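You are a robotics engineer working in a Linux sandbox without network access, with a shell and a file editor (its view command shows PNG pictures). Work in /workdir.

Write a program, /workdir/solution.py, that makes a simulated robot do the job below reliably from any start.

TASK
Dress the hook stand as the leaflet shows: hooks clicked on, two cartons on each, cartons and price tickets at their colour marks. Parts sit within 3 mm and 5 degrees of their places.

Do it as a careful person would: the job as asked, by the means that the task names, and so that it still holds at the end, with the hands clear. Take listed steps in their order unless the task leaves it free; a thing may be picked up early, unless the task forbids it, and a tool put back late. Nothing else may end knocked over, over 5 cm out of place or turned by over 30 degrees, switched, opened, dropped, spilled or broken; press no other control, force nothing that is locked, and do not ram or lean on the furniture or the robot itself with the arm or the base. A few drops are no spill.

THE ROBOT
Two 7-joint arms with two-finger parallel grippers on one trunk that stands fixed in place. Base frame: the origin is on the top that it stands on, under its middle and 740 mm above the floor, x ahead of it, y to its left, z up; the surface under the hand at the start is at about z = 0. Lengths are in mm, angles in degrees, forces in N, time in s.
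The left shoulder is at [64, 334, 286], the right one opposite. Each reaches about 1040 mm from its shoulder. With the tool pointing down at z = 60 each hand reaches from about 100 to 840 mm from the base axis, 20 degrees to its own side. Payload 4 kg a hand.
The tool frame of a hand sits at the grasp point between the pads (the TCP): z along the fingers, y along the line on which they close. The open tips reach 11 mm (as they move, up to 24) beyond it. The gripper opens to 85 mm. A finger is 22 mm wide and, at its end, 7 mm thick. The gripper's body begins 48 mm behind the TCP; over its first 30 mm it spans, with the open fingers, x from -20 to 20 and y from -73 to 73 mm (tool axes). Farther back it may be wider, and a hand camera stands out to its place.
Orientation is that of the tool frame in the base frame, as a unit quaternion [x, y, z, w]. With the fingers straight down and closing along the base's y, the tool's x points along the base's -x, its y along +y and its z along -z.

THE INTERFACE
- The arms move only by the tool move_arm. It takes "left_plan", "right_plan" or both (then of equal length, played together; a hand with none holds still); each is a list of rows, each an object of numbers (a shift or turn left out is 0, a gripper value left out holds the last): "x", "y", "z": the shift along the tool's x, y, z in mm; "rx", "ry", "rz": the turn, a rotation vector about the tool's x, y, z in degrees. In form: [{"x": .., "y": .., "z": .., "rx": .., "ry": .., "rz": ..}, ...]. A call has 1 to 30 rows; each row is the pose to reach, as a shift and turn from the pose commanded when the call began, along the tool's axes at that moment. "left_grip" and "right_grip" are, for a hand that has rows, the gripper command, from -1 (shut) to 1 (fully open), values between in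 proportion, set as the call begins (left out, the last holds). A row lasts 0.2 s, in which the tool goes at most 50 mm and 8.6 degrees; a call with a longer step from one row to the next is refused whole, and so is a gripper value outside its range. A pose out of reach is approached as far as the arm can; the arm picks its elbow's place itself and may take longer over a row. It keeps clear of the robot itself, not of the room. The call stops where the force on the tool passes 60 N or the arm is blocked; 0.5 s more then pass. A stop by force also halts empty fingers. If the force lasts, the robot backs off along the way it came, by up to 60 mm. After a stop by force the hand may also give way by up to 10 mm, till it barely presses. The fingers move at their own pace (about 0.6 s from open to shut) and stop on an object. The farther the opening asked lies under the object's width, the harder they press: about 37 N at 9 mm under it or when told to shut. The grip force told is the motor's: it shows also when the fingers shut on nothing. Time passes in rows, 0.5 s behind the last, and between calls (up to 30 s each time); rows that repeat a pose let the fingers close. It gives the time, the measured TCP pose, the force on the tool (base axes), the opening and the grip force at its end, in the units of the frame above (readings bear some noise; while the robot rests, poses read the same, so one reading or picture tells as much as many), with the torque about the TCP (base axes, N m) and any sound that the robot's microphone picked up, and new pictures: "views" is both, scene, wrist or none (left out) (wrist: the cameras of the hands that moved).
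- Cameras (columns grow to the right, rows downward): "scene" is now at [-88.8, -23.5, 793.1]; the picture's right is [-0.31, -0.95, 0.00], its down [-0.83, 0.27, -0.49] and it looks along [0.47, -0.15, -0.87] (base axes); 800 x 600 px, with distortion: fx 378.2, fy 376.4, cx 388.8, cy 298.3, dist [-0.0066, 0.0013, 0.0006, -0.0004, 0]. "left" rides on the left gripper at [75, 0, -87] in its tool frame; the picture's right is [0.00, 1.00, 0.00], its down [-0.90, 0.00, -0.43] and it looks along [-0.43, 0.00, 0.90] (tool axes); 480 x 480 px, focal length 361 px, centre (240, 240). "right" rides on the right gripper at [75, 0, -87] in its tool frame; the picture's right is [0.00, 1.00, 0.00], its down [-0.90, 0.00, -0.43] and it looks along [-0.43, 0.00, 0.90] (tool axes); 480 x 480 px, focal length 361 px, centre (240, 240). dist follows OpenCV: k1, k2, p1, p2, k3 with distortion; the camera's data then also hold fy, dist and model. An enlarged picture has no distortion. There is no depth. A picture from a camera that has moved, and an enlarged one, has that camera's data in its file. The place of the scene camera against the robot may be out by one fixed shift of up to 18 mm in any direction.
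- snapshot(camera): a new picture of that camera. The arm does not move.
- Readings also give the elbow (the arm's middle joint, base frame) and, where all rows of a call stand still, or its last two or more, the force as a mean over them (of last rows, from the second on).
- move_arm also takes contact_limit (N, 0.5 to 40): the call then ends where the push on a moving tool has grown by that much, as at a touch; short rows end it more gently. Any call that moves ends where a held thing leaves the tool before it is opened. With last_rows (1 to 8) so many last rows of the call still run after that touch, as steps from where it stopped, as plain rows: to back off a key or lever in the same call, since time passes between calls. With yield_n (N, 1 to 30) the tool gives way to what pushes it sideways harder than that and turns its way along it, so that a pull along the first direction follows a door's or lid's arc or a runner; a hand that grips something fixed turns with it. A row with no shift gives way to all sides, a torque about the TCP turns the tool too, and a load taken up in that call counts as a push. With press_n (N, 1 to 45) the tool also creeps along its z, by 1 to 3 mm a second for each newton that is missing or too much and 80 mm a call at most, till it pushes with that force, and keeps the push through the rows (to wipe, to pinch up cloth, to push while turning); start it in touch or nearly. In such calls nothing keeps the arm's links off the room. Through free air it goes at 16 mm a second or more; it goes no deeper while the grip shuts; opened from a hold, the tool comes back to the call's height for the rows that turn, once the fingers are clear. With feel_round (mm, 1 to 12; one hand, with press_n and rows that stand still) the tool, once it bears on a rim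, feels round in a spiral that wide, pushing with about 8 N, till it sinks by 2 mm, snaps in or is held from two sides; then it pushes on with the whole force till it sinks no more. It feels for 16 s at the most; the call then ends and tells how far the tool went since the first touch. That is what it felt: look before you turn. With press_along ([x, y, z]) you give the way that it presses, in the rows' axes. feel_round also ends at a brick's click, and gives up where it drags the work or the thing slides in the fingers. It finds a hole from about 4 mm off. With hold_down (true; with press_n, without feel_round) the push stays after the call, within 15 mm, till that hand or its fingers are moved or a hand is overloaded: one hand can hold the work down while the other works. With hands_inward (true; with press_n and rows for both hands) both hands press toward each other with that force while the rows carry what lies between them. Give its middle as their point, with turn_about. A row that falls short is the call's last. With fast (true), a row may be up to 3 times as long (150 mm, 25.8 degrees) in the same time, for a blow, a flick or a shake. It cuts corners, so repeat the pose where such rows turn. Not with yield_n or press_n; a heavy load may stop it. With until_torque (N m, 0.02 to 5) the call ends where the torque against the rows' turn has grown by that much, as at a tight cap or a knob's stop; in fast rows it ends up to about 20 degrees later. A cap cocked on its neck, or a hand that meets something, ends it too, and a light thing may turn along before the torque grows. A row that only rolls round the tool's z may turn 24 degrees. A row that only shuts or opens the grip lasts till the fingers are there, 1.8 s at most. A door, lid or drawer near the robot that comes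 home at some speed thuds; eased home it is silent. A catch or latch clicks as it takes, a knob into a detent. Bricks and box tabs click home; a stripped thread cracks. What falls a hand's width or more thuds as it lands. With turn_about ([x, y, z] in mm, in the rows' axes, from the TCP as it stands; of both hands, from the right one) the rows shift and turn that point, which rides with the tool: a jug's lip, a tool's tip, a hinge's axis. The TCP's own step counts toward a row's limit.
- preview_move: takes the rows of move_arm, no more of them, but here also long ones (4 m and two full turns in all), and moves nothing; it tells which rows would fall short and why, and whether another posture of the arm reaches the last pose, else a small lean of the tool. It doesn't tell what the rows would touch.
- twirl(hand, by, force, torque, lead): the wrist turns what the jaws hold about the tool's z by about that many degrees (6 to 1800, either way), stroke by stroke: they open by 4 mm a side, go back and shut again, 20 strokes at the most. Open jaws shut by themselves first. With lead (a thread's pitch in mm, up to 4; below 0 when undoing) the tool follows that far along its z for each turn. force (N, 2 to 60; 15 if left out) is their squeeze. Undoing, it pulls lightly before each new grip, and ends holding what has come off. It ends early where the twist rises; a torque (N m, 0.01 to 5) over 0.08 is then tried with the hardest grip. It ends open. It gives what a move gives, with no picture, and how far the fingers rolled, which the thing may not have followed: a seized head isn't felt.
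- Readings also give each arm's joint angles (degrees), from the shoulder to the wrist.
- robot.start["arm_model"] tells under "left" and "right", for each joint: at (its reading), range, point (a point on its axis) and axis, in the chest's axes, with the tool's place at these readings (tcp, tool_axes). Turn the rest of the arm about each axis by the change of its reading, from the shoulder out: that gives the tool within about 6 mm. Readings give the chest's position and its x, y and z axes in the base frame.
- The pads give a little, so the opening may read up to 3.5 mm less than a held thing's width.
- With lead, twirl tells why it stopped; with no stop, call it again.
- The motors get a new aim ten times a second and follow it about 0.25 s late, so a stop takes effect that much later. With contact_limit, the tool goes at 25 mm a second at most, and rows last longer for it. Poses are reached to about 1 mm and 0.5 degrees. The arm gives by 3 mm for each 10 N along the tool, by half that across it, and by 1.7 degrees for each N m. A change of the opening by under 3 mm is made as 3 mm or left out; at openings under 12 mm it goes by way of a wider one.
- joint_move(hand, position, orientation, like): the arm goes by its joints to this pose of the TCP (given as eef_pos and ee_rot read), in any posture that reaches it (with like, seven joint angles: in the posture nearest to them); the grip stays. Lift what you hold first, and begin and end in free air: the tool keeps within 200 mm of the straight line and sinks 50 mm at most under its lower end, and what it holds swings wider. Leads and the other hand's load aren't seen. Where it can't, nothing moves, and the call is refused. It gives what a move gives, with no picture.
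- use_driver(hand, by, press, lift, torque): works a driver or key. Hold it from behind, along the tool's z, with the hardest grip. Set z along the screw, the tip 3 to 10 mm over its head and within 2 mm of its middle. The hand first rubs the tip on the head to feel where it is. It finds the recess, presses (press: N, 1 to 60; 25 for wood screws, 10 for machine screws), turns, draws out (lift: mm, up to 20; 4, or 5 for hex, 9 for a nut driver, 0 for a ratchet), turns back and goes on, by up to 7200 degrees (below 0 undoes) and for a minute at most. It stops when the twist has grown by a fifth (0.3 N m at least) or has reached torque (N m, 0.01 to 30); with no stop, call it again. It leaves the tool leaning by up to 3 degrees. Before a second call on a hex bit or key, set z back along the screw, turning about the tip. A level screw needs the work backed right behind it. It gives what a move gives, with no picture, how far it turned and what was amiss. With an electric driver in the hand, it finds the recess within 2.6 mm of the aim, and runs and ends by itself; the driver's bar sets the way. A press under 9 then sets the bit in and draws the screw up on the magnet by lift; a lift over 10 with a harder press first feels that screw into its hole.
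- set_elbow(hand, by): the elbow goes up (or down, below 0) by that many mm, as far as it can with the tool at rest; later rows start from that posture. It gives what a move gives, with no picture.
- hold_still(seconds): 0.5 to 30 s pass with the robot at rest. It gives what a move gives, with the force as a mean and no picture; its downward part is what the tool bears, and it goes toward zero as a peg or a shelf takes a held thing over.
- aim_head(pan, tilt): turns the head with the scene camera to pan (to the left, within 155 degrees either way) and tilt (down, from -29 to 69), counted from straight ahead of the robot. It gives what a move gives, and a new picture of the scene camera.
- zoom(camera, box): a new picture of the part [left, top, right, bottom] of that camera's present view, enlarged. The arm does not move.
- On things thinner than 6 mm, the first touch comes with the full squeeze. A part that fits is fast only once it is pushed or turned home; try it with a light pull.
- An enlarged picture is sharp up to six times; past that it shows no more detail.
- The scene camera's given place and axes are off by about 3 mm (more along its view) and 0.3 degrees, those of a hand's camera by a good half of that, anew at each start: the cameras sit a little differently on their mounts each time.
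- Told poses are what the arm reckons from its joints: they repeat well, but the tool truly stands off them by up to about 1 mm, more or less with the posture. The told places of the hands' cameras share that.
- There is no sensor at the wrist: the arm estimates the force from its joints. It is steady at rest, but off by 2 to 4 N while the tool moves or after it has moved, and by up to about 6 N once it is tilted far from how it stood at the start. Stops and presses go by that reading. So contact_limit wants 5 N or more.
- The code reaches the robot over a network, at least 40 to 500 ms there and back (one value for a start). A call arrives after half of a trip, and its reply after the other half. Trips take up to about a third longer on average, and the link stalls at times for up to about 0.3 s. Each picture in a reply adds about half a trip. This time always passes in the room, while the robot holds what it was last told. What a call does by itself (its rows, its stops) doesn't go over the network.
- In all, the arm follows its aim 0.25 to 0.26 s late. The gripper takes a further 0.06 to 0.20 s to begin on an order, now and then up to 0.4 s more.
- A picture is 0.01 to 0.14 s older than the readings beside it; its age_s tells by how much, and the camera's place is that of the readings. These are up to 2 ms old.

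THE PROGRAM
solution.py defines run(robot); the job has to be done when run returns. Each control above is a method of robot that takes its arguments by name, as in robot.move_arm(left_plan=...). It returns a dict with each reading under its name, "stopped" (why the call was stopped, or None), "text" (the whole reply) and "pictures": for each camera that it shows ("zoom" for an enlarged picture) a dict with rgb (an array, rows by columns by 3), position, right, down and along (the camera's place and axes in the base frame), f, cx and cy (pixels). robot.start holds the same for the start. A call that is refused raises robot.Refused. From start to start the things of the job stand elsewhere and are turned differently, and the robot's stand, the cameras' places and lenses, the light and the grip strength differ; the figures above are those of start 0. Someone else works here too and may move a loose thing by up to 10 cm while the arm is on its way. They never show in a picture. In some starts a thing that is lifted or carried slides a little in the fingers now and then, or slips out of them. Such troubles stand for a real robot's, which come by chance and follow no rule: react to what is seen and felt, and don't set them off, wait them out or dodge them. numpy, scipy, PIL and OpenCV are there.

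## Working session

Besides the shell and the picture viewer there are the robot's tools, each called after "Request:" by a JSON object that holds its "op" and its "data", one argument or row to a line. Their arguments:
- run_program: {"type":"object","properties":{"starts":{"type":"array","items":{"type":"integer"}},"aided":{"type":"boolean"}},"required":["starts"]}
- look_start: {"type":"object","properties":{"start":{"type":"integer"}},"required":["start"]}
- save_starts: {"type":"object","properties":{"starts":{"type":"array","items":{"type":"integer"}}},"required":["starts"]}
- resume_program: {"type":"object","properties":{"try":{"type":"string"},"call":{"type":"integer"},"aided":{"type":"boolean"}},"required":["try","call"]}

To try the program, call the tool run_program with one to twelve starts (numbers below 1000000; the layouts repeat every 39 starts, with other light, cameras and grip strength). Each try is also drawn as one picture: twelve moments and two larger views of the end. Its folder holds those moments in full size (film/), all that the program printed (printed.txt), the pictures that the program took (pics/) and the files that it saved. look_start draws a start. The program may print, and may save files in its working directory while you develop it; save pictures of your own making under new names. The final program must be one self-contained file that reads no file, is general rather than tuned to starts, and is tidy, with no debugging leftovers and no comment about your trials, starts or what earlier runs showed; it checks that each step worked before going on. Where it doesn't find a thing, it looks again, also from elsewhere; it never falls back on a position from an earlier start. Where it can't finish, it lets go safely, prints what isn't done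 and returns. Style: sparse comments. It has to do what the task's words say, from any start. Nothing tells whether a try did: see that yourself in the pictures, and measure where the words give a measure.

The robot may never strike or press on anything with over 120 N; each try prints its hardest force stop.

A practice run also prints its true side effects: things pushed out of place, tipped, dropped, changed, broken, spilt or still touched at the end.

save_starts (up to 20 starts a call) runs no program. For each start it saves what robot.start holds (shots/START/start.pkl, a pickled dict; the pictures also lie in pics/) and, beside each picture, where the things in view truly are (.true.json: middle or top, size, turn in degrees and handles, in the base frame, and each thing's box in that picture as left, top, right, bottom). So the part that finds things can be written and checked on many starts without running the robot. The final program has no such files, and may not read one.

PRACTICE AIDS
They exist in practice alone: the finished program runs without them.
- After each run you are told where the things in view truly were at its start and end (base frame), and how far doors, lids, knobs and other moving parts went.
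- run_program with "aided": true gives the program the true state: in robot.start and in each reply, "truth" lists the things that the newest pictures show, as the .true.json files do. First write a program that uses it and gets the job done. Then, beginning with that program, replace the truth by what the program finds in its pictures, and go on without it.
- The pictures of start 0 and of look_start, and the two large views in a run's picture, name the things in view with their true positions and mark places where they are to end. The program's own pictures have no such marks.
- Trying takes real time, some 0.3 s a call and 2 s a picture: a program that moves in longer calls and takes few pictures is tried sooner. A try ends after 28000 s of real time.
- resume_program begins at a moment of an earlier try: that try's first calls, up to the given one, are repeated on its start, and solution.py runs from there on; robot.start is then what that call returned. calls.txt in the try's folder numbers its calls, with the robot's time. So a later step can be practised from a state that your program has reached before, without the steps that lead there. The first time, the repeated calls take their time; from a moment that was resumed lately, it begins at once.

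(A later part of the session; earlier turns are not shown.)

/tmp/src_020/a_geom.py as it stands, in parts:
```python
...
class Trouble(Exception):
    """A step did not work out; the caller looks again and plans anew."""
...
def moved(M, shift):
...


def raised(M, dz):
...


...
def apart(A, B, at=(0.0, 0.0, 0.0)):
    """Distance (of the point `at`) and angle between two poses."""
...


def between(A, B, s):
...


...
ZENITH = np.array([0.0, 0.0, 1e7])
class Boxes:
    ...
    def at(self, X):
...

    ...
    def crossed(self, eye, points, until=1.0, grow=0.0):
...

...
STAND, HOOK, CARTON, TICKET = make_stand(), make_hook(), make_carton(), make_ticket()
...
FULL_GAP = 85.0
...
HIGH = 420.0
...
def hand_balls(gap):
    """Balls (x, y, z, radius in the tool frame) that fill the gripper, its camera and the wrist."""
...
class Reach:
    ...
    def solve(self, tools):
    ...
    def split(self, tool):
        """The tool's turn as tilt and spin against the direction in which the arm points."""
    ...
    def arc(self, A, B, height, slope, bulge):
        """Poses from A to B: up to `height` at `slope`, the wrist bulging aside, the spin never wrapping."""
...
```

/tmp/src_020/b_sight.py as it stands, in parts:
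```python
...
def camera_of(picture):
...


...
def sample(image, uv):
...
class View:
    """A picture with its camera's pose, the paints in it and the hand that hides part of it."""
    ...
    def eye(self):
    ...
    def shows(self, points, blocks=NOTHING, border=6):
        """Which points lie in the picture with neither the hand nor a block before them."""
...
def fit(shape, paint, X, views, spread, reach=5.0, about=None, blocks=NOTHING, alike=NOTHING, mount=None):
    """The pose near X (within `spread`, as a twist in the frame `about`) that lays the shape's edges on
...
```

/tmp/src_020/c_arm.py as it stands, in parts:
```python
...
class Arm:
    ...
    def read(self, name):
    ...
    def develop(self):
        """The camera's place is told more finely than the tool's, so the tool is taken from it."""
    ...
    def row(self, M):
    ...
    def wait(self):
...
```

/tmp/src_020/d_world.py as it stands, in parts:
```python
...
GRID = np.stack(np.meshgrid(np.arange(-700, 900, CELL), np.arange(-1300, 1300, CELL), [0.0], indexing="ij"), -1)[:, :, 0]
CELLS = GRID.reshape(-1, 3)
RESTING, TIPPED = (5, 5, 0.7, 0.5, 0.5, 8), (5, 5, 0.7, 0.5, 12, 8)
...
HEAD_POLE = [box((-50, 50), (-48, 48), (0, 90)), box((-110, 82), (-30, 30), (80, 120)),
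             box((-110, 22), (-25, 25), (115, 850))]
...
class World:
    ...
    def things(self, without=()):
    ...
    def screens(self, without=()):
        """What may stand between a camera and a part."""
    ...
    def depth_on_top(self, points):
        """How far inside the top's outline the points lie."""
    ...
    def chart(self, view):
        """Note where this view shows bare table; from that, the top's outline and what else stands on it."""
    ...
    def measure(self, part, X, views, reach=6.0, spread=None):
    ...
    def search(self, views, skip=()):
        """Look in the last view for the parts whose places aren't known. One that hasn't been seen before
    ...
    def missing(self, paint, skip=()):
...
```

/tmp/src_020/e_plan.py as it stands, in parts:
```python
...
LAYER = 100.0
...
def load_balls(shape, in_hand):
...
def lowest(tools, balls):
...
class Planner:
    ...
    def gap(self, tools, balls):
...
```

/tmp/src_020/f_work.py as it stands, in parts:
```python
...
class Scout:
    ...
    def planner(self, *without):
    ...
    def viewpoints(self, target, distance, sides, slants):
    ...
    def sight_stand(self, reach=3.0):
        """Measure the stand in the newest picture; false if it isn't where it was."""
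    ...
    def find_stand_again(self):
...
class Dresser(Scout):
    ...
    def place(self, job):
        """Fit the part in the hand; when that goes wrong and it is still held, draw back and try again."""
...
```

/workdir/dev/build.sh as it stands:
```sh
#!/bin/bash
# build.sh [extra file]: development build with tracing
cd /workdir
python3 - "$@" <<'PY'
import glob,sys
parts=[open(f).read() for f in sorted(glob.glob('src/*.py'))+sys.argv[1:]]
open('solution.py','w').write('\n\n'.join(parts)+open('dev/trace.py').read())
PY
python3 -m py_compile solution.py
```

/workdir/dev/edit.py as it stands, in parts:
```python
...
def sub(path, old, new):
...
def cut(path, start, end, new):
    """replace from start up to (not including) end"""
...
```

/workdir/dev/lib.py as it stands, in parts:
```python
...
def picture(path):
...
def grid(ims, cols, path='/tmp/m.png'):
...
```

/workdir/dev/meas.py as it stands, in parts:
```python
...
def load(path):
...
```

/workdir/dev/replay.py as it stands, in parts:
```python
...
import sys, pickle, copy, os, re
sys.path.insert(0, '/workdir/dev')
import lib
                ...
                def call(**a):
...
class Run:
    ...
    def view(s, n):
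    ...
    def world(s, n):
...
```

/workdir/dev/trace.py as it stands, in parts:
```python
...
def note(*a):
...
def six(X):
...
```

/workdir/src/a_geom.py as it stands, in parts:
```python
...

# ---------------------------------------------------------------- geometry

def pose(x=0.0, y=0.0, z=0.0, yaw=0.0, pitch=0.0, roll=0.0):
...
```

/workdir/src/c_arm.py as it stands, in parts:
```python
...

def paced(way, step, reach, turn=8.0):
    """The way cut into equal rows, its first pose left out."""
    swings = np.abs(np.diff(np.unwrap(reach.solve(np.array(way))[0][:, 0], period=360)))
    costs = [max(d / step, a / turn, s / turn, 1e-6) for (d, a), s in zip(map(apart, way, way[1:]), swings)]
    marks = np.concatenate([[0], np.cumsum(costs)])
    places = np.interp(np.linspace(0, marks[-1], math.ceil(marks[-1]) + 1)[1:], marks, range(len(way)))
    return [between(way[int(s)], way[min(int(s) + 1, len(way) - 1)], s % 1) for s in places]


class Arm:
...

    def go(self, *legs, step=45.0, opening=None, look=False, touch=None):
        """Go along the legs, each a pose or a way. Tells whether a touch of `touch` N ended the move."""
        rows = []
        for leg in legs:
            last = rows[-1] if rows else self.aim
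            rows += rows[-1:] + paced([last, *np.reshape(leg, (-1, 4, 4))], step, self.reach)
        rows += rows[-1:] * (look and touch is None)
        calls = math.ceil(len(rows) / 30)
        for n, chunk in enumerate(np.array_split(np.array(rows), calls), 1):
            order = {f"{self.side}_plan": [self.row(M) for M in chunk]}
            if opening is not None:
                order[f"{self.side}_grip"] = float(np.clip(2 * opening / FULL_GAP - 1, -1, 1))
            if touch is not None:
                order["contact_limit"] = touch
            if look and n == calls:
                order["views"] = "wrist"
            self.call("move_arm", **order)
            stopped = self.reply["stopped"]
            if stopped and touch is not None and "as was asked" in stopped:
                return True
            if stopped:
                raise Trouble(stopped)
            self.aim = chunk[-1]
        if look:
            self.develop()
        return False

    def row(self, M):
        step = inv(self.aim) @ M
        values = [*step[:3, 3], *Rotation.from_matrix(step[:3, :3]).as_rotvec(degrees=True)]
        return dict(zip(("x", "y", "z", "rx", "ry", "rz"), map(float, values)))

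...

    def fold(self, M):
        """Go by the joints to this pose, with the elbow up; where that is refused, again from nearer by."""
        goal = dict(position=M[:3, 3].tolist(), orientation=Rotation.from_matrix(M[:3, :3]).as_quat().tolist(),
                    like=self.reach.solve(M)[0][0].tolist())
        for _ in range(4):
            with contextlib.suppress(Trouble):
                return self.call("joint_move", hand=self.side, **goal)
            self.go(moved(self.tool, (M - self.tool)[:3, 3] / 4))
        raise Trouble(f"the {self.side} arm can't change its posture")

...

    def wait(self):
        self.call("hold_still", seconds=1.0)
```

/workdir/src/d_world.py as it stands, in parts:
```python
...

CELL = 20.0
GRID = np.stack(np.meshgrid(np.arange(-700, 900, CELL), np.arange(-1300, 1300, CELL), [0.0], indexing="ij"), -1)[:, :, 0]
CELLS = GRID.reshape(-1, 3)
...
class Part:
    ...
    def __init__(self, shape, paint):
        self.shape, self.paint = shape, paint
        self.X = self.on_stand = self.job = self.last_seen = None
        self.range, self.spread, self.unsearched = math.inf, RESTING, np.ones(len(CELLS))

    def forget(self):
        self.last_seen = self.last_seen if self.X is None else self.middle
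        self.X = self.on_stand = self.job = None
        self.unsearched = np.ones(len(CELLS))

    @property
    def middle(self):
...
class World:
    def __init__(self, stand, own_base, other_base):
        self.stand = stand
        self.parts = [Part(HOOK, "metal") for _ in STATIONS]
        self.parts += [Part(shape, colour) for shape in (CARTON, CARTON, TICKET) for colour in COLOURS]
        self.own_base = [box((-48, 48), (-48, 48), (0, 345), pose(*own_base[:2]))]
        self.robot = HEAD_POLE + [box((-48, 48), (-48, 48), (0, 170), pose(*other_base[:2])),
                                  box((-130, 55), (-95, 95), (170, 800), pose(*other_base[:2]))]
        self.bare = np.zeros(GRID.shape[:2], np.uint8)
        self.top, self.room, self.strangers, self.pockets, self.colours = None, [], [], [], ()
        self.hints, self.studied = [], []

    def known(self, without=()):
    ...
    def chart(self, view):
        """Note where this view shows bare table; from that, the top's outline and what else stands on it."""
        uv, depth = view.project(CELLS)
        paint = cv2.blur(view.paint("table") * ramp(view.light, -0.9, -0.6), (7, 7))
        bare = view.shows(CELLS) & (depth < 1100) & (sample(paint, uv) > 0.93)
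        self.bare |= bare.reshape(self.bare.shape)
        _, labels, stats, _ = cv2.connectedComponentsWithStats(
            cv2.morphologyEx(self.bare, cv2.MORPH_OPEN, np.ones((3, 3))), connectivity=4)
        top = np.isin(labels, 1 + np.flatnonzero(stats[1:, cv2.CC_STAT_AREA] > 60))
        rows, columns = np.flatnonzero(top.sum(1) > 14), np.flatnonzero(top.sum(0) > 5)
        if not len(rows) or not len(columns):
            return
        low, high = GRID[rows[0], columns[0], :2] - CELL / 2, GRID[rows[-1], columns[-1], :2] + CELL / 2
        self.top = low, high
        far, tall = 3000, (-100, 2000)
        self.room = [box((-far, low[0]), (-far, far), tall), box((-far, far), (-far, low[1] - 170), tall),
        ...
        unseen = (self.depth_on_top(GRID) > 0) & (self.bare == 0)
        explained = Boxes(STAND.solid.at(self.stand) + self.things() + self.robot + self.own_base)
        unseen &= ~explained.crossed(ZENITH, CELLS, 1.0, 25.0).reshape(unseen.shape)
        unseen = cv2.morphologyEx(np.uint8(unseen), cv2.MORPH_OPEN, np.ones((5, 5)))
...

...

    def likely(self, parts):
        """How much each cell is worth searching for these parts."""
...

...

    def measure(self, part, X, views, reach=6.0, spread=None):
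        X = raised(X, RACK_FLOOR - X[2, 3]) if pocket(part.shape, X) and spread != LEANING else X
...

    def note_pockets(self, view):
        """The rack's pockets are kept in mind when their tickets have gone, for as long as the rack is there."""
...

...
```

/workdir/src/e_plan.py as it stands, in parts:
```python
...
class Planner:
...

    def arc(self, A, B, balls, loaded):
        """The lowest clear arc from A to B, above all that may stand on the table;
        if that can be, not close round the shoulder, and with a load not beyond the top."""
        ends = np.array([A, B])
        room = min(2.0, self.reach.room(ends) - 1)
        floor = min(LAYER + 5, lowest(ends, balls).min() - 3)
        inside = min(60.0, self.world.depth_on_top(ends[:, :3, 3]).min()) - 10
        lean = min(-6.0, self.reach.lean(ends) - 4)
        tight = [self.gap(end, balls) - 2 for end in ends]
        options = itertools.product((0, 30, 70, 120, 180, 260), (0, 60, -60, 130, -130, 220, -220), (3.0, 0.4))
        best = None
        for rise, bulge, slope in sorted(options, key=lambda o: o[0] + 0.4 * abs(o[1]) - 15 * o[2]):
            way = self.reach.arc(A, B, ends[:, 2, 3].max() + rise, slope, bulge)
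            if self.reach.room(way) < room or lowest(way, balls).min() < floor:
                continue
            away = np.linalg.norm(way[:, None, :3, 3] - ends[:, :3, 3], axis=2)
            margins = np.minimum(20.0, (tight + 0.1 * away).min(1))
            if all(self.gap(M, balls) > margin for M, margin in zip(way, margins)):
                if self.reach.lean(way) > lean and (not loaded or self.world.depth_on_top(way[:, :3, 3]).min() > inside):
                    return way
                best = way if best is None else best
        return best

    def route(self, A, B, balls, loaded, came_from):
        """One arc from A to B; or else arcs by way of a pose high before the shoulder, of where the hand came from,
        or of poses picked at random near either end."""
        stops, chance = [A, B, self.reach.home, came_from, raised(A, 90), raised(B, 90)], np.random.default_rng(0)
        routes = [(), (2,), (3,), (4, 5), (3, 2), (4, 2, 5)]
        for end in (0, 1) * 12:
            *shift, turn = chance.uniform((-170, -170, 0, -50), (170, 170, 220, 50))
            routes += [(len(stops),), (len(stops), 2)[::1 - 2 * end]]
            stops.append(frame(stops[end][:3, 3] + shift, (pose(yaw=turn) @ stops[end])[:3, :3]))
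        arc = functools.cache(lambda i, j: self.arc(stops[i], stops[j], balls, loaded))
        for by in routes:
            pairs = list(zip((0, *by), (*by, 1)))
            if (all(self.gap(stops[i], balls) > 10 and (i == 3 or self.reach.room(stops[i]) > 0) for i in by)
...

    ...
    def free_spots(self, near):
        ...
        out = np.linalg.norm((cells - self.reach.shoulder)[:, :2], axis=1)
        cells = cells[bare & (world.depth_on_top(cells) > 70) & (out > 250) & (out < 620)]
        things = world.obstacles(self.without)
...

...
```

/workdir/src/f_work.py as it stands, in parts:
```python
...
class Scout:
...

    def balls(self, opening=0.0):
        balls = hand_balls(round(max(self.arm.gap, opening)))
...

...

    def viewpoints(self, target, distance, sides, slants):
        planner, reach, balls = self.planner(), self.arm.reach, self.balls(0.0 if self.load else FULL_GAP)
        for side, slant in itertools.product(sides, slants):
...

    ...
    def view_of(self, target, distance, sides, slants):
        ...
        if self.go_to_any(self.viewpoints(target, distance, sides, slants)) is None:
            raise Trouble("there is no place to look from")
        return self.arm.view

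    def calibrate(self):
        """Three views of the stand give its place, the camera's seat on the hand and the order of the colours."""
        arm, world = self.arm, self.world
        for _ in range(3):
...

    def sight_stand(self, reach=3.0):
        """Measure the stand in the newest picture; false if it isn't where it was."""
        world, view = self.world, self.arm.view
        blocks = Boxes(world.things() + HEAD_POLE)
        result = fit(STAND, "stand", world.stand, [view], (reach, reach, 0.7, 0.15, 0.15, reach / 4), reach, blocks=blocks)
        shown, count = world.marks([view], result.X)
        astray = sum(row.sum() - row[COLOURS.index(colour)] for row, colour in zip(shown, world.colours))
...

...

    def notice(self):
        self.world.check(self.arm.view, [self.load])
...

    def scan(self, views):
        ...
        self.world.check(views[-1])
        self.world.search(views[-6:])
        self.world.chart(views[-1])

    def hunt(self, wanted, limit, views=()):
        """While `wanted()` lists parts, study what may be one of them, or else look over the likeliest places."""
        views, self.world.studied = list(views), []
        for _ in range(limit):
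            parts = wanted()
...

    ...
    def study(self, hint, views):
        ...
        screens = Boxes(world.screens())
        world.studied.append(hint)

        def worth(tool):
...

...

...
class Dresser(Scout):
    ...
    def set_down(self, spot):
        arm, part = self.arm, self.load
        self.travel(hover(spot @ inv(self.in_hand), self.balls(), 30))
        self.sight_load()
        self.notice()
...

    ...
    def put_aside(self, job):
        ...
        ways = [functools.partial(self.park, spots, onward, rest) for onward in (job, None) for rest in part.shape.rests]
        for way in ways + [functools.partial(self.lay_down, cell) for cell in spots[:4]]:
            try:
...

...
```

View /tmp/m.png

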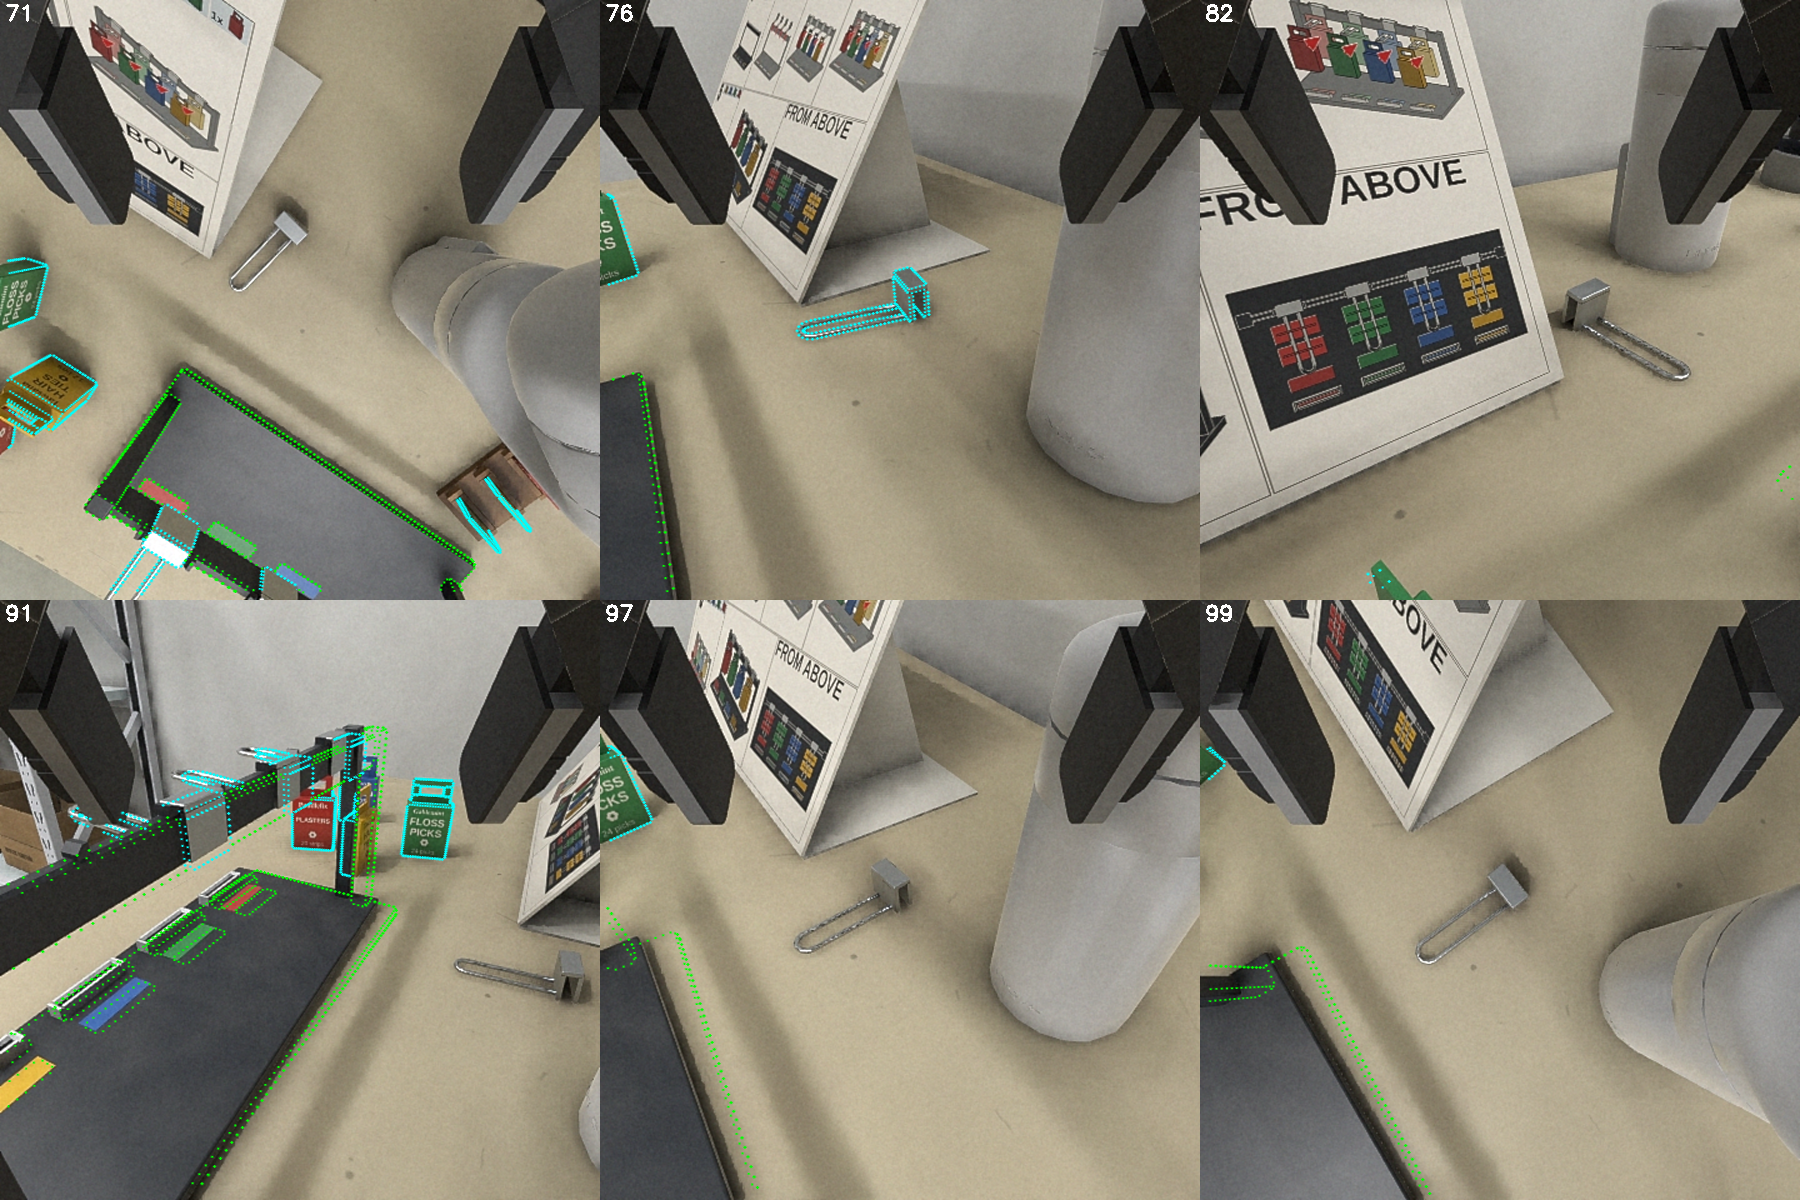

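```bash
cd /workdir && cat dev/edit.py && cat > /tmp/e1.py <<'EOF'
import sys; sys.path.insert(0,'/workdir/dev')
from edit import *
# ---- arm
sub(C,'''def paced(way, step, reach, turn=8.0):''','''STRIDE = 45.0


def paced(way, step, reach, turn=8.0):''')
cut(C,'''    def go(self, *legs''','''    def row(self, M):''','''    def rows(self, legs, step):
        rows = []
        for leg in legs:
            last = rows[-1] if rows else self.aim
            rows += rows[-1:] + paced([last, *np.reshape(leg, (-1, 4, 4))], step, self.reach)
        return rows

    def send(self, rows, opening=None, look=False, touch=None, preview=False):
        order = {f"{self.side}_plan": [self.row(M) for M in rows]}
        if preview and "fall short" in (text := self.robot.preview_move(**order)["text"]):
            raise Trouble(text)
        if opening is not None:
            order[f"{self.side}_grip"] = float(np.clip(2 * opening / FULL_GAP - 1, -1, 1))
        if touch is not None:
            order["contact_limit"] = touch
        self.call("move_arm", views="wrist" if look else "none", **order)
        stopped = self.reply["stopped"]
        if stopped and touch is not None and "as was asked" in stopped:
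            return True
        if stopped:
            raise Trouble(stopped)
        self.aim = rows[-1]
        if look:
            self.develop()
        return False

    def go(self, *legs, step=STRIDE, opening=None, look=False, touch=None):
        """Go along the legs, each a pose or a way. Tells whether a touch of `touch` N ended the move."""
        rows = self.rows(legs, step)
        rows += rows[-1:] * (look and touch is None)
        chunks = np.array_split(np.array(rows), math.ceil(len(rows) / 30))
        return any(self.send(chunk, opening, look and chunk is chunks[-1], touch) for chunk in chunks)

    def fly(self, arcs, opening):
        """Go along arcs through free air and take a picture. A swing twists the upper arm, the more so the
        more upright it stands, so long ones are cut into stages."""
        rows = self.rows(arcs, STRIDE)
        q = self.reach.solve(np.array([self.aim, *rows]))[0]
        twist = np.abs(np.diff(np.unwrap(q[:, 0], period=360))) * np.interp(q[1:, 1], (0, 25), (1.2, 0.5))
        spent = np.cumsum(np.maximum(twist / 50, 1 / 27))
        ends = np.searchsorted(spent, np.linspace(0, spent[-1], math.ceil(spent[-1]) + 1)[1:-1])
        stages = np.split(np.array(rows + rows[-1:]), ends)
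        for stage in stages:
            self.send(stage, opening, stage is stages[-1], preview=True)
            self.raise_elbow()

''')
cut(C,'''    def fold(self, M):''','''    def wait(self):''','''    def joint_move(self, M):
        """Go by the joints to this pose, with the elbow up; false if that is refused."""
        with contextlib.suppress(Trouble):
            self.call("joint_move", hand=self.side, position=M[:3, 3].tolist(), like=self.reach.solve(M)[0][0].tolist(),
                      orientation=Rotation.from_matrix(M[:3, :3]).as_quat().tolist())
            return True
        return False

    def fold(self, M):
        for _ in range(4):
            if self.joint_move(M):
                return
            self.send(self.rows([moved(self.tool, (M - self.tool)[:3, 3] / 4)], STRIDE), preview=True)
        raise Trouble(f"the {self.side} arm can't change its posture")

    def raise_elbow(self):
        """Undo the upper arm's twist with the tool at rest. Near upright, the elbow's height doesn't tell it."""
        q, _, elbow = self.reach.solve(self.tool)
        twist = abs(self.read("joint angles")[2])
        if q[0, 1] < 12 and 35 < twist < 100:
            self.joint_move(self.tool)
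        elif twist > 35 or np.linalg.norm(elbow[0] - self.read("elbow")) > 70:
            self.call("set_elbow", hand=self.side, by=200)

    def straighten(self):
        """Back to the posture for which moves are planned."""
        if np.abs(self.read("joint angles") - self.reach.solve(self.tool)[0]).max() > 90:
            self.send(self.rows([raised(self.tool, max(10.0, HIGH - self.tool[2, 3]))], STRIDE), preview=True)
            self.fold(self.reach.home)

''')
# ---- travel
cut(F,'''    def balls(self, opening=0.0):''','''    def viewpoints(self''','''    def balls(self, opening=None):
        """The hand as it is and as it is about to open or shut, with its load."""
        balls = [hand_balls(gap) for gap in {round(self.arm.gap), round(self.arm.gap if opening is None else opening)}]
        return np.vstack(balls + ([load_balls(self.load.shape, self.in_hand)] if self.load else []))

    def travel(self, B, opening=None):
        """Go to B by a clear way and take a picture there; if the arm can't follow that way, by another."""
        arm = self.arm
        for detour in (False, True):
            arm.straighten()
            arcs = self.planner().route(arm.tool, B, self.balls(opening), bool(self.load), self.came_from, detour)
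            self.came_from = arm.aim = arm.tool
            with contextlib.suppress(OutOfReach):
                arm.fly(arcs, opening)
                note("travel", len(arcs), six(arm.tool), np.round(apart(arm.tool, B), 1), arm.read("joint angles").round())
                if max(apart(arm.tool, B)) < 6:
                    return arm.view
        raise Trouble("the arm falls short")

''')
sub(C,'''            raise Trouble(text)''','''            note("  preview", text)
            raise OutOfReach(text)''')
sub(A,'''# ---------------------------------------------------------------- geometry
''','''class OutOfReach(Trouble):
    """The arm would not get along these rows, and hasn't begun them."""


# ---------------------------------------------------------------- geometry
''')
sub(F,'''self.balls(0.0 if self.load else FULL_GAP)''','''self.balls(None if self.load else FULL_GAP)''')
# ---- arcs
cut(E,'''    def arc(self, A, B, balls, loaded):''','''        stops, chance =''','''    def arc(self, A, B, balls, loaded):
        """The lowest clear arc from A to B, above all that may stand on the table, also where the hand cuts its corners;
        if that can be, not close round the shoulder, and with a load not near the top's edge."""
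        ends = np.array([A, B])
        room = min(2.0, self.reach.room(ends) - 1)
        floor = min(LAYER + 5, lowest(ends, balls).min() - 3)
        inside = min(120.0, self.world.depth_on_top(ends[:, :3, 3]).min()) - 10 if loaded else -math.inf
        lean = min(-2.0, self.reach.lean(ends) - 4)
        tight = [self.gap(end, balls) - 2 for end in ends]

        def is_clear(poses):
            away = np.linalg.norm(poses[:, None, :3, 3] - ends[:, :3, 3], axis=2)
            return all(self.gap(M, balls) > margin for M, margin in zip(poses, np.minimum(20.0, (tight + 0.1 * away).min(1))))

        options = itertools.product((0, 30, 70, 120, 180, 260), (0, 60, -60, 130, -130, 220, -220), (3.0, 0.4))
        best, least = None, math.inf
        for rise, bulge, slope in sorted(options, key=lambda o: o[0] + 0.4 * abs(o[1]) - 15 * o[2]):
            way = self.reach.arc(A, B, ends[:, 2, 3].max() + rise, slope, bulge)
            fault = max(lean - self.reach.lean(way), (inside - self.world.depth_on_top(way[:, :3, 3]).min()) / 4, 0.0)
            if fault < least - 2 * (fault > 0) and self.reach.room(way) > room and lowest(way, balls).min() > floor and is_clear(way):
                rows = [A, *paced([A, *way], STRIDE, self.reach), B]
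                if is_clear(np.array([between(P, Q, 0.5) for P, Q in zip(rows, rows[2:])])):
                    best, least = way, fault
            if not least:
                break
        return best

    def route(self, A, B, balls, loaded, came_from, detour=False):
        """One arc from A to B; or else arcs by way of a pose high before the shoulder, of where the hand came from,
        or of poses picked at random near either end."""
''')
sub(E,'''        for by in routes:
''','''        for by in routes[detour:]:
''')
# ---- chart by votes, hints by their own record
sub(D,'''        self.range, self.spread, self.unsearched = math.inf, RESTING, np.ones(len(CELLS))
''','''        self.range, self.spread = math.inf, RESTING
        self.unsearched, self.unstudied = np.ones((2, len(CELLS)))
''')
sub(D,'''        self.unsearched = np.ones(len(CELLS))

''','''        self.unsearched, self.unstudied = np.ones((2, len(CELLS)))

    def odds(self, pockets):
        """How likely the part is at each cell, before any search."""
        spots = [(self.last_seen, 100, 80)] * (self.last_seen is not None)
        spots += [(P[:3, 3], 15, 40) for P in pockets if self.shape is TICKET]
        return 1 + sum(weight * np.exp(-np.linalg.norm((CELLS - spot)[:, :2], axis=1) / spread) for spot, weight, spread in spots)

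''')
cut(D,'''    def likely(self, parts):''','''    def measure(self, part''','''    def open_ground(self):
        taken = Boxes(self.robot + self.own_base + self.strangers).crossed(ZENITH, CELLS)
        return (self.depth_on_top(CELLS) > 0) * np.where(taken, 0.2, 1.0)

    def likely(self, parts):
        """How much each cell is worth searching for these parts."""
        return sum(part.odds(self.pockets) * part.unsearched for part in parts) * self.open_ground()

    def lead(self, parts):
        """The likeliest patch that may be one of these parts, if it is worth more than a search."""
        ground = self.open_ground()
        odds = {paint: ground * sum(part.odds(self.pockets) * part.unstudied for part in parts if part.paint == paint)
                for paint in {part.paint for part in parts}}

        def worth(hint):
            near = odds[hint.paint][np.linalg.norm((CELLS - hint.spot)[:, :2], axis=1) < 35]
            return near.mean() * hint.size ** 2 * (0.3 if hint.paint == "metal" else 1.0) if len(near) else 0.0

        best = max((hint for hint in self.hints if hint.paint in odds), key=worth, default=None)
        return best if best and worth(best) > 0.02 * self.likely(parts).max() else None

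''')
sub(D,'''        self.hints, self.studied = [], []
''','''        self.hints = []
''')
sub(F,'''        views, self.world.studied = list(views), []
''','''        views = list(views)
''')
sub(F,'''        world.studied.append(hint)
''','''        for part in world.missing(hint.paint):
            part.unstudied[np.linalg.norm((CELLS - spot)[:, :2], axis=1) < 70] *= 0.02
''')
sub(D,'''        self.bare = np.zeros(GRID.shape[:2], np.uint8)
''','''        self.bare, self.votes = None, np.zeros((2, len(CELLS)))
''')
sub(D,'''        bare = view.shows(CELLS) & (depth < 1100) & (sample(paint, uv) > 0.93)
        self.bare |= bare.reshape(self.bare.shape)
''','''        seen = view.shows(CELLS + (0, 0, 2), Boxes(self.screens())) & (depth < 1100)
        self.votes += [seen & (sample(paint, uv) > 0.93), seen]
        self.bare = np.uint8(self.votes[0] > BARE_SHARE * self.votes[1]).reshape(GRID.shape[:2])
''')
sub(D,'''CELL = 20.0
''','''CELL, BARE_SHARE = 20.0, 0.2
''')
EOF
python3 /tmp/e1.py && cat > /tmp/tp2.py <<'EOF'
import sys; sys.path.insert(0,'/workdir/dev')
from replay import *
ims=[]
for run in sys.argv[1:]:
    r=Run(run); ns=sorted(r.snap); p=r.log[0][2]['pictures']['scene']; head=View(p,camera_of(p))
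    votes=None
    trace=open(f'/workdir/runs/{run}/trace.txt').read()
    for i,n in enumerate(ns):
        v=r.view(n)
        if v.eye[2]<230 and i>2: continue
        W=r.world(n); W.votes=np.zeros((2,len(CELLS))) if votes is None else votes
        if votes is None: W.chart(head)
        W.chart(v); votes=W.votes
        if i in(2,12) or n>=ns[-1]-8 and len(ims)%3==2:
            S=W.stand[:2,3]; print(run,n,(W.top[0]-S).round(),(W.top[1]-S).round())
            im=np.dstack([W.bare*160]*3).astype(np.uint8)
            st=Boxes(W.strangers).crossed(ZENITH,CELLS).reshape(W.bare.shape) if W.strangers else 0*W.bare>0
            im[st]=(0,0,200)
            ob=Boxes(STAND.solid.at(W.stand)+W.things()+W.own_base).crossed(ZENITH,CELLS,1.0,8).reshape(W.bare.shape); im[ob]=(0,200,0)
            im=cv2.resize(im,None,fx=4,fy=4,interpolation=0)
            a=((W.top[0]-GRID[0,0,:2]+10)/20*4).astype(int); b=((W.top[1]-GRID[0,0,:2]+10)/20*4).astype(int)
            cv2.rectangle(im,(int(a[1]),int(a[0])),(int(b[1]),int(b[0])),(255,200,0),1)
            ims.append(im[::-1,::-1][50:270,90:480].copy())
    while len(ims)%3: ims.append(ims[-1]*0)
grid(ims,3)
EOF
time python3 /tmp/tp2.py 020_start4 020_start3 020_start2 020_start16 2>&1 | grep -v Warn
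```

```text
A,B,C,D,E,F=['/workdir/src/'+n+'.py' for n in ('a_geom','b_sight','c_arm','d_world','e_plan','f_work')]
def sub(path, old, new):
    s=open(path).read()
    assert s.count(old)==1, (path, s.count(old), old)
    open(path,'w').write(s.replace(old,new))
def cut(path, start, end, new):
    """replace from start up to (not including) end"""
    s=open(path).read()
    assert s.count(start)==1, (path, s.count(start), start)
    i=s.index(start); j=len(s) if end is None else s.index(end,i+len(start))
    open(path,'w').write(s[:i]+new+s[j:])
020_start4 6 [-484. -700.] [256. 540.]
020_start3 4 [-514. -691.] [246. 609.]
020_start3 21 [-514. -691.] [266. 689.]
020_start3 727 [-505. -684.] [235. 696.]
020_start2 4 [-494. -279.] [246. 541.]
020_start2 26 [-494. -699.] [246. 701.]
020_start2 644 [-431. -649.] [309. 751.]
020_start16 4 [-499. -586.] [241. 274.]
020_start16 19 [-495. -689.] [245. 591.]
020_start16 28 [-495. -689.] [245. 691.]
real	2m24.449s
user	2m26.822s
sys	0m5.030s
```

View /tmp/m.png

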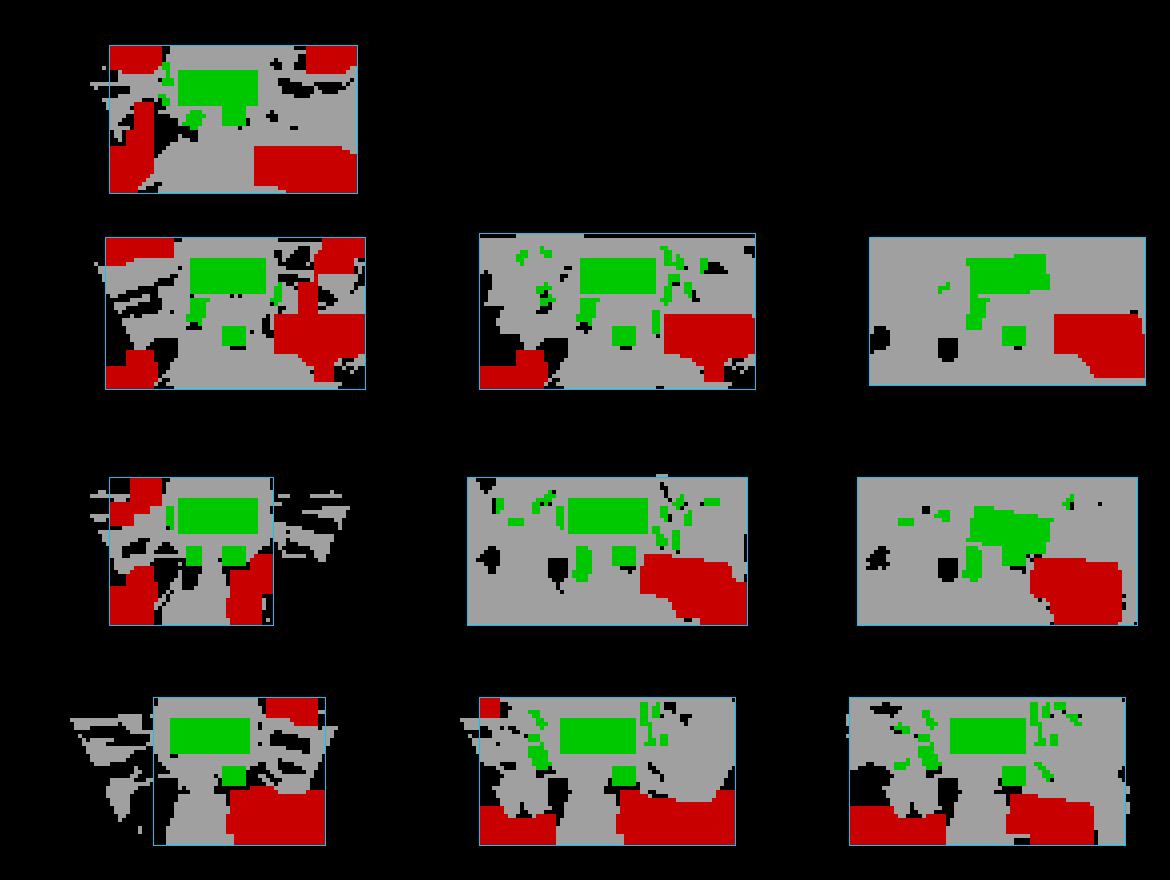

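```bash
cd /workdir && python3 - <<'EOF'
import sys; sys.path.insert(0,'/workdir/dev')
from edit import *
sub(D,'''        seen = view.shows(CELLS + (0, 0, 2), Boxes(self.screens())) & (depth < 1100)
''','''        known = STAND.solid.at(self.stand) + self.things()
        seen = view.shows(CELLS, Boxes(known)) & (depth < 1100)
''')
sub(D,'''Boxes(STAND.solid.at(self.stand) + self.things() + self.robot + self.own_base)
        unseen''','''Boxes(known + self.robot + self.own_base)
        unseen''')
EOF
sed -i 's/if v.eye\[2\]<230 and i>2: continue/if i>12 and (v.eye[2]<200 or i%2) and i!=len(ns)-1: continue/; s/n>=ns\[-1\]-8 and len(ims)%3==2/i==len(ns)-1/' /tmp/tp2.py; time python3 /tmp/tp2.py 020_start4 020_start3 020_start2 020_start16 2>&1 | grep -v Warn
```

```text
020_start4 6 [-484. -700.] [256. 700.]
020_start4 18 [-484. -700.] [256. 700.]
020_start4 946 [-484. -701.] [256. 819.]
020_start3 4 [-514. -691.] [246. 689.]
020_start3 21 [-514. -691.] [246. 689.]
020_start3 733 [-504. -684.] [236. 696.]
020_start2 4 [-494. -679.] [246. 701.]
020_start2 26 [-494. -699.] [246. 701.]
020_start2 651 [-431. -649.] [309. 751.]
020_start16 4 [-499. -666.] [241. 694.]
020_start16 19 [-495. -689.] [245. 691.]
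020_start16 35 [-495. -689.] [245. 691.]
real	1m31.207s
user	1m43.408s
sys	0m3.570s
```

View /tmp/m.png

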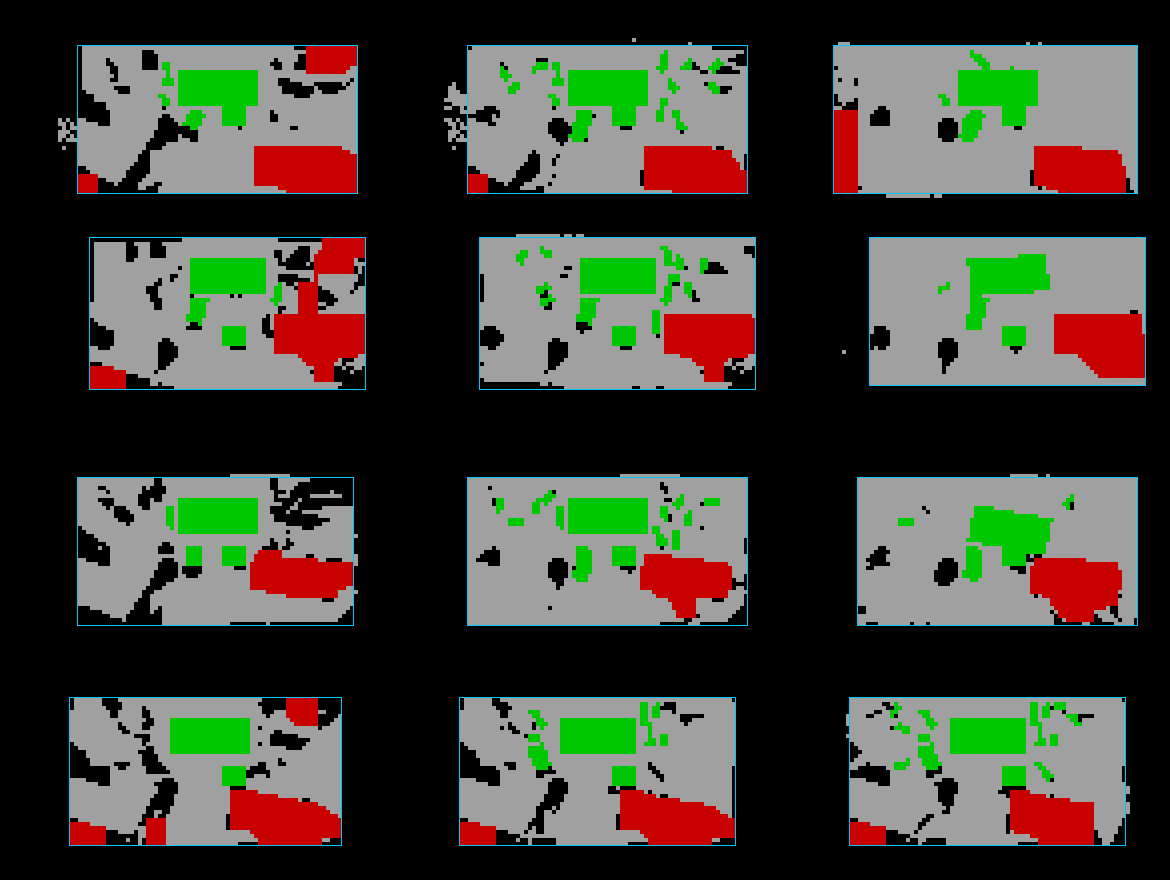

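```bash
cd /workdir && cat > /tmp/st2.py <<'EOF'
import sys; sys.path.insert(0,'/workdir/dev')
from replay import *
for run in sys.argv[1:]:
    r=Run(run); bad=[]; tot=0
    for n in sorted(r.snap)[4:]:
        v,W=r.view(n),r.world(n)
        f=fit(STAND,'stand',W.stand,[v],(3,3,.7,.15,.15,.75),3,blocks=Boxes(W.things()+HEAD_POLE+W.own_base+W.strangers))
        if f.seen>100:
            tot+=1
            if f.support<.62: bad.append((n,round(f.support,2),f.seen,round(float(np.linalg.norm(v.eye-W.stand[:3,3])))))
    print(run,tot,bad)
EOF
(python3 /tmp/st2.py 020_start3 020_start16 & python3 /tmp/st2.py 020_start4 020_start2; wait) 2>&1 | grep -v Warn | sed 's/np.float64//g'
```

```text
020_start3 196 [(81, (0.49), 582, 332), (89, (0.47), 597, 301), (90, (0.32), 565, 391), (91, (0.5), 723, 339), (95, (0.52), 758, 383), (96, (0.46), 974, 433), (99, (0.34), 127, 382), (523, (0.61), 166, 297), (668, (0.11), 106, 810)]
020_start16 11 [(6, (0.49), 944, 500)]
020_start4 320 [(150, (0.12), 164, 429), (365, (0.55), 278, 428), (550, (0.59), 147, 494), (564, (0.57), 157, 492), (657, (0.32), 255, 358), (720, (0.58), 149, 493), (905, (0.59), 111, 361)]
020_start2 227 [(205, (0.07), 413, 714), (207, (0.07), 164, 494), (211, (0.16), 620, 403), (212, (0.09), 425, 354), (213, (0.21), 386, 277), (215, (0.2), 475, 302), (216, (0.14), 423, 313), (218, (0.11), 287, 703), (224, (0.2), 443, 379), (225, (0.07), 189, 472), (226, (0.13), 590, 511), (227, (0.17), 345, 280), (228, (0.19), 390, 336), (231, (0.13), 167, 447), (236, (0.14), 214, 303), (237, (0.16), 332, 386), (238, (0.06), 743, 372), (239, (0.14), 931, 426), (240, (0.08), 735, 358), (241, (0.1), 756, 386), (243, (0.18), 856, 333), (246, (0.04), 197, 261), (247, (0.1), 547, 502), (251, (0.25), 239, 633), (255, (0.19), 339, 423),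 (257, (0.13), 375, 329), (258, (0.18), 527, 480), (259, (0.16), 406, 545), (261, (0.08), 680, 495), (287, (0.04), 323, 446), (288, (0.23), 299, 343), (291, (0.17), 438, 544), (292, (0.17), 453, 449), (293, (0.17), 513, 475), (294, (0.14), 546, 350), (295, (0.18), 480, 291), (297, (0.16), 612, 378), (298, (0.11), 482, 343), (299, (0.15), 442, 319), (300, (0.19), 257, 725), (304, (0.07), 127, 565), (311, (0.04), 282, 349), (393, (0.27), 169, 535)]
```

```bash
cd /workdir && cat > /tmp/e2.py <<'EOF'
import sys; sys.path.insert(0,'/workdir/dev')
from edit import *
sub(F,'''    def sight_stand(self, reach=3.0):
        """Measure the stand in the newest picture; false if it isn't where it was."""
        world, view = self.world, self.arm.view
        blocks = Boxes(world.things() + HEAD_POLE)
        result = fit(STAND, "stand", world.stand, [view], (reach, reach, 0.7, 0.15, 0.15, reach / 4), reach, blocks=blocks)
''','''    def sight_stand(self, reach=3.0):
        """Measure the stand in the newest picture; false if it isn't where it was."""
        world, view = self.world, self.arm.view
        result = world.measure_stand(view, reach)
''')
sub(D,'''    def note_pockets(self, view):''','''    def measure_stand(self, view, reach):
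        blocks = Boxes(self.things() + HEAD_POLE + self.own_base)
        return fit(STAND, "stand", self.stand, [view], (reach, reach, 0.7, 0.15, 0.15, reach / 4), reach, blocks=blocks)

    def note_pockets(self, view):''')
sub(F,'''    def notice(self):''','''    def stand_has_moved(self):
        """Whether the newest picture, taken for something else, plainly shows the stand out of its place."""
        result = self.world.measure_stand(self.arm.view, 3.0)
        note("  stand?", np.round(result[1:], 2)) if result.seen > 200 and result.support < 0.6 else None
        return result.seen > 200 and result.support < 0.53

    def notice(self):''')
sub(F,'''        self.world.search(views[-6:])
        self.world.chart(views[-1])
''','''        self.world.search(views[-6:])
        self.world.chart(views[-1])
        if self.stand_has_moved():
            self.find_stand_again()
''')
sub(F,'''                raise Trouble("there is no place to look from")
        self.notice()
''','''                raise Trouble("there is no place to look from")
        if self.stand_has_moved():
            self.find_stand_again()
            raise Trouble("the stand has been moved")
        self.notice()
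''')
sub(F,'''[functools.partial(self.lay_down, cell) for cell in spots[:4]]:''','''[functools.partial(self.lay_down, cell) for cell in (*spots[:4], None)]:''')
sub(F,'''        arm, part = self.arm, self.load
        self.travel(moved(arm.tool, cell + (0, 0, 220) - arm.tool[:3, 3]))
''','''        """Lower the part until it touches, at this place or else where the hand is."""
        arm, part = self.arm, self.load
        if cell is not None:
            self.travel(moved(arm.tool, cell + (0, 0, 220) - arm.tool[:3, 3]))
        if self.world.depth_on_top(arm.tool[:3, 3]) < 50:
            raise Trouble("the hand is not over the top")
''')
sub(E,'''(world.depth_on_top(cells) > 70)''','''(world.depth_on_top(cells) > 100)''')
EOF
python3 /tmp/e2.py && dev/build.sh && grep -n "studied\|\.sag()\|is_wound_up" src/*.py
```

```text
src/d_world.py:22:        self.unsearched, self.unstudied = np.ones((2, len(CELLS)))
src/d_world.py:27:        self.unsearched, self.unstudied = np.ones((2, len(CELLS)))
src/d_world.py:171:        odds = {paint: ground * sum(part.odds(self.pockets) * part.unstudied for part in parts if part.paint == paint)
src/d_world.py:215:        stands upright, and must agree with all the views; any other patch is noted, to be studied."""
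src/f_work.py:177:            part.unstudied[np.linalg.norm((CELLS - spot)[:, :2], axis=1) < 70] *= 0.02
```

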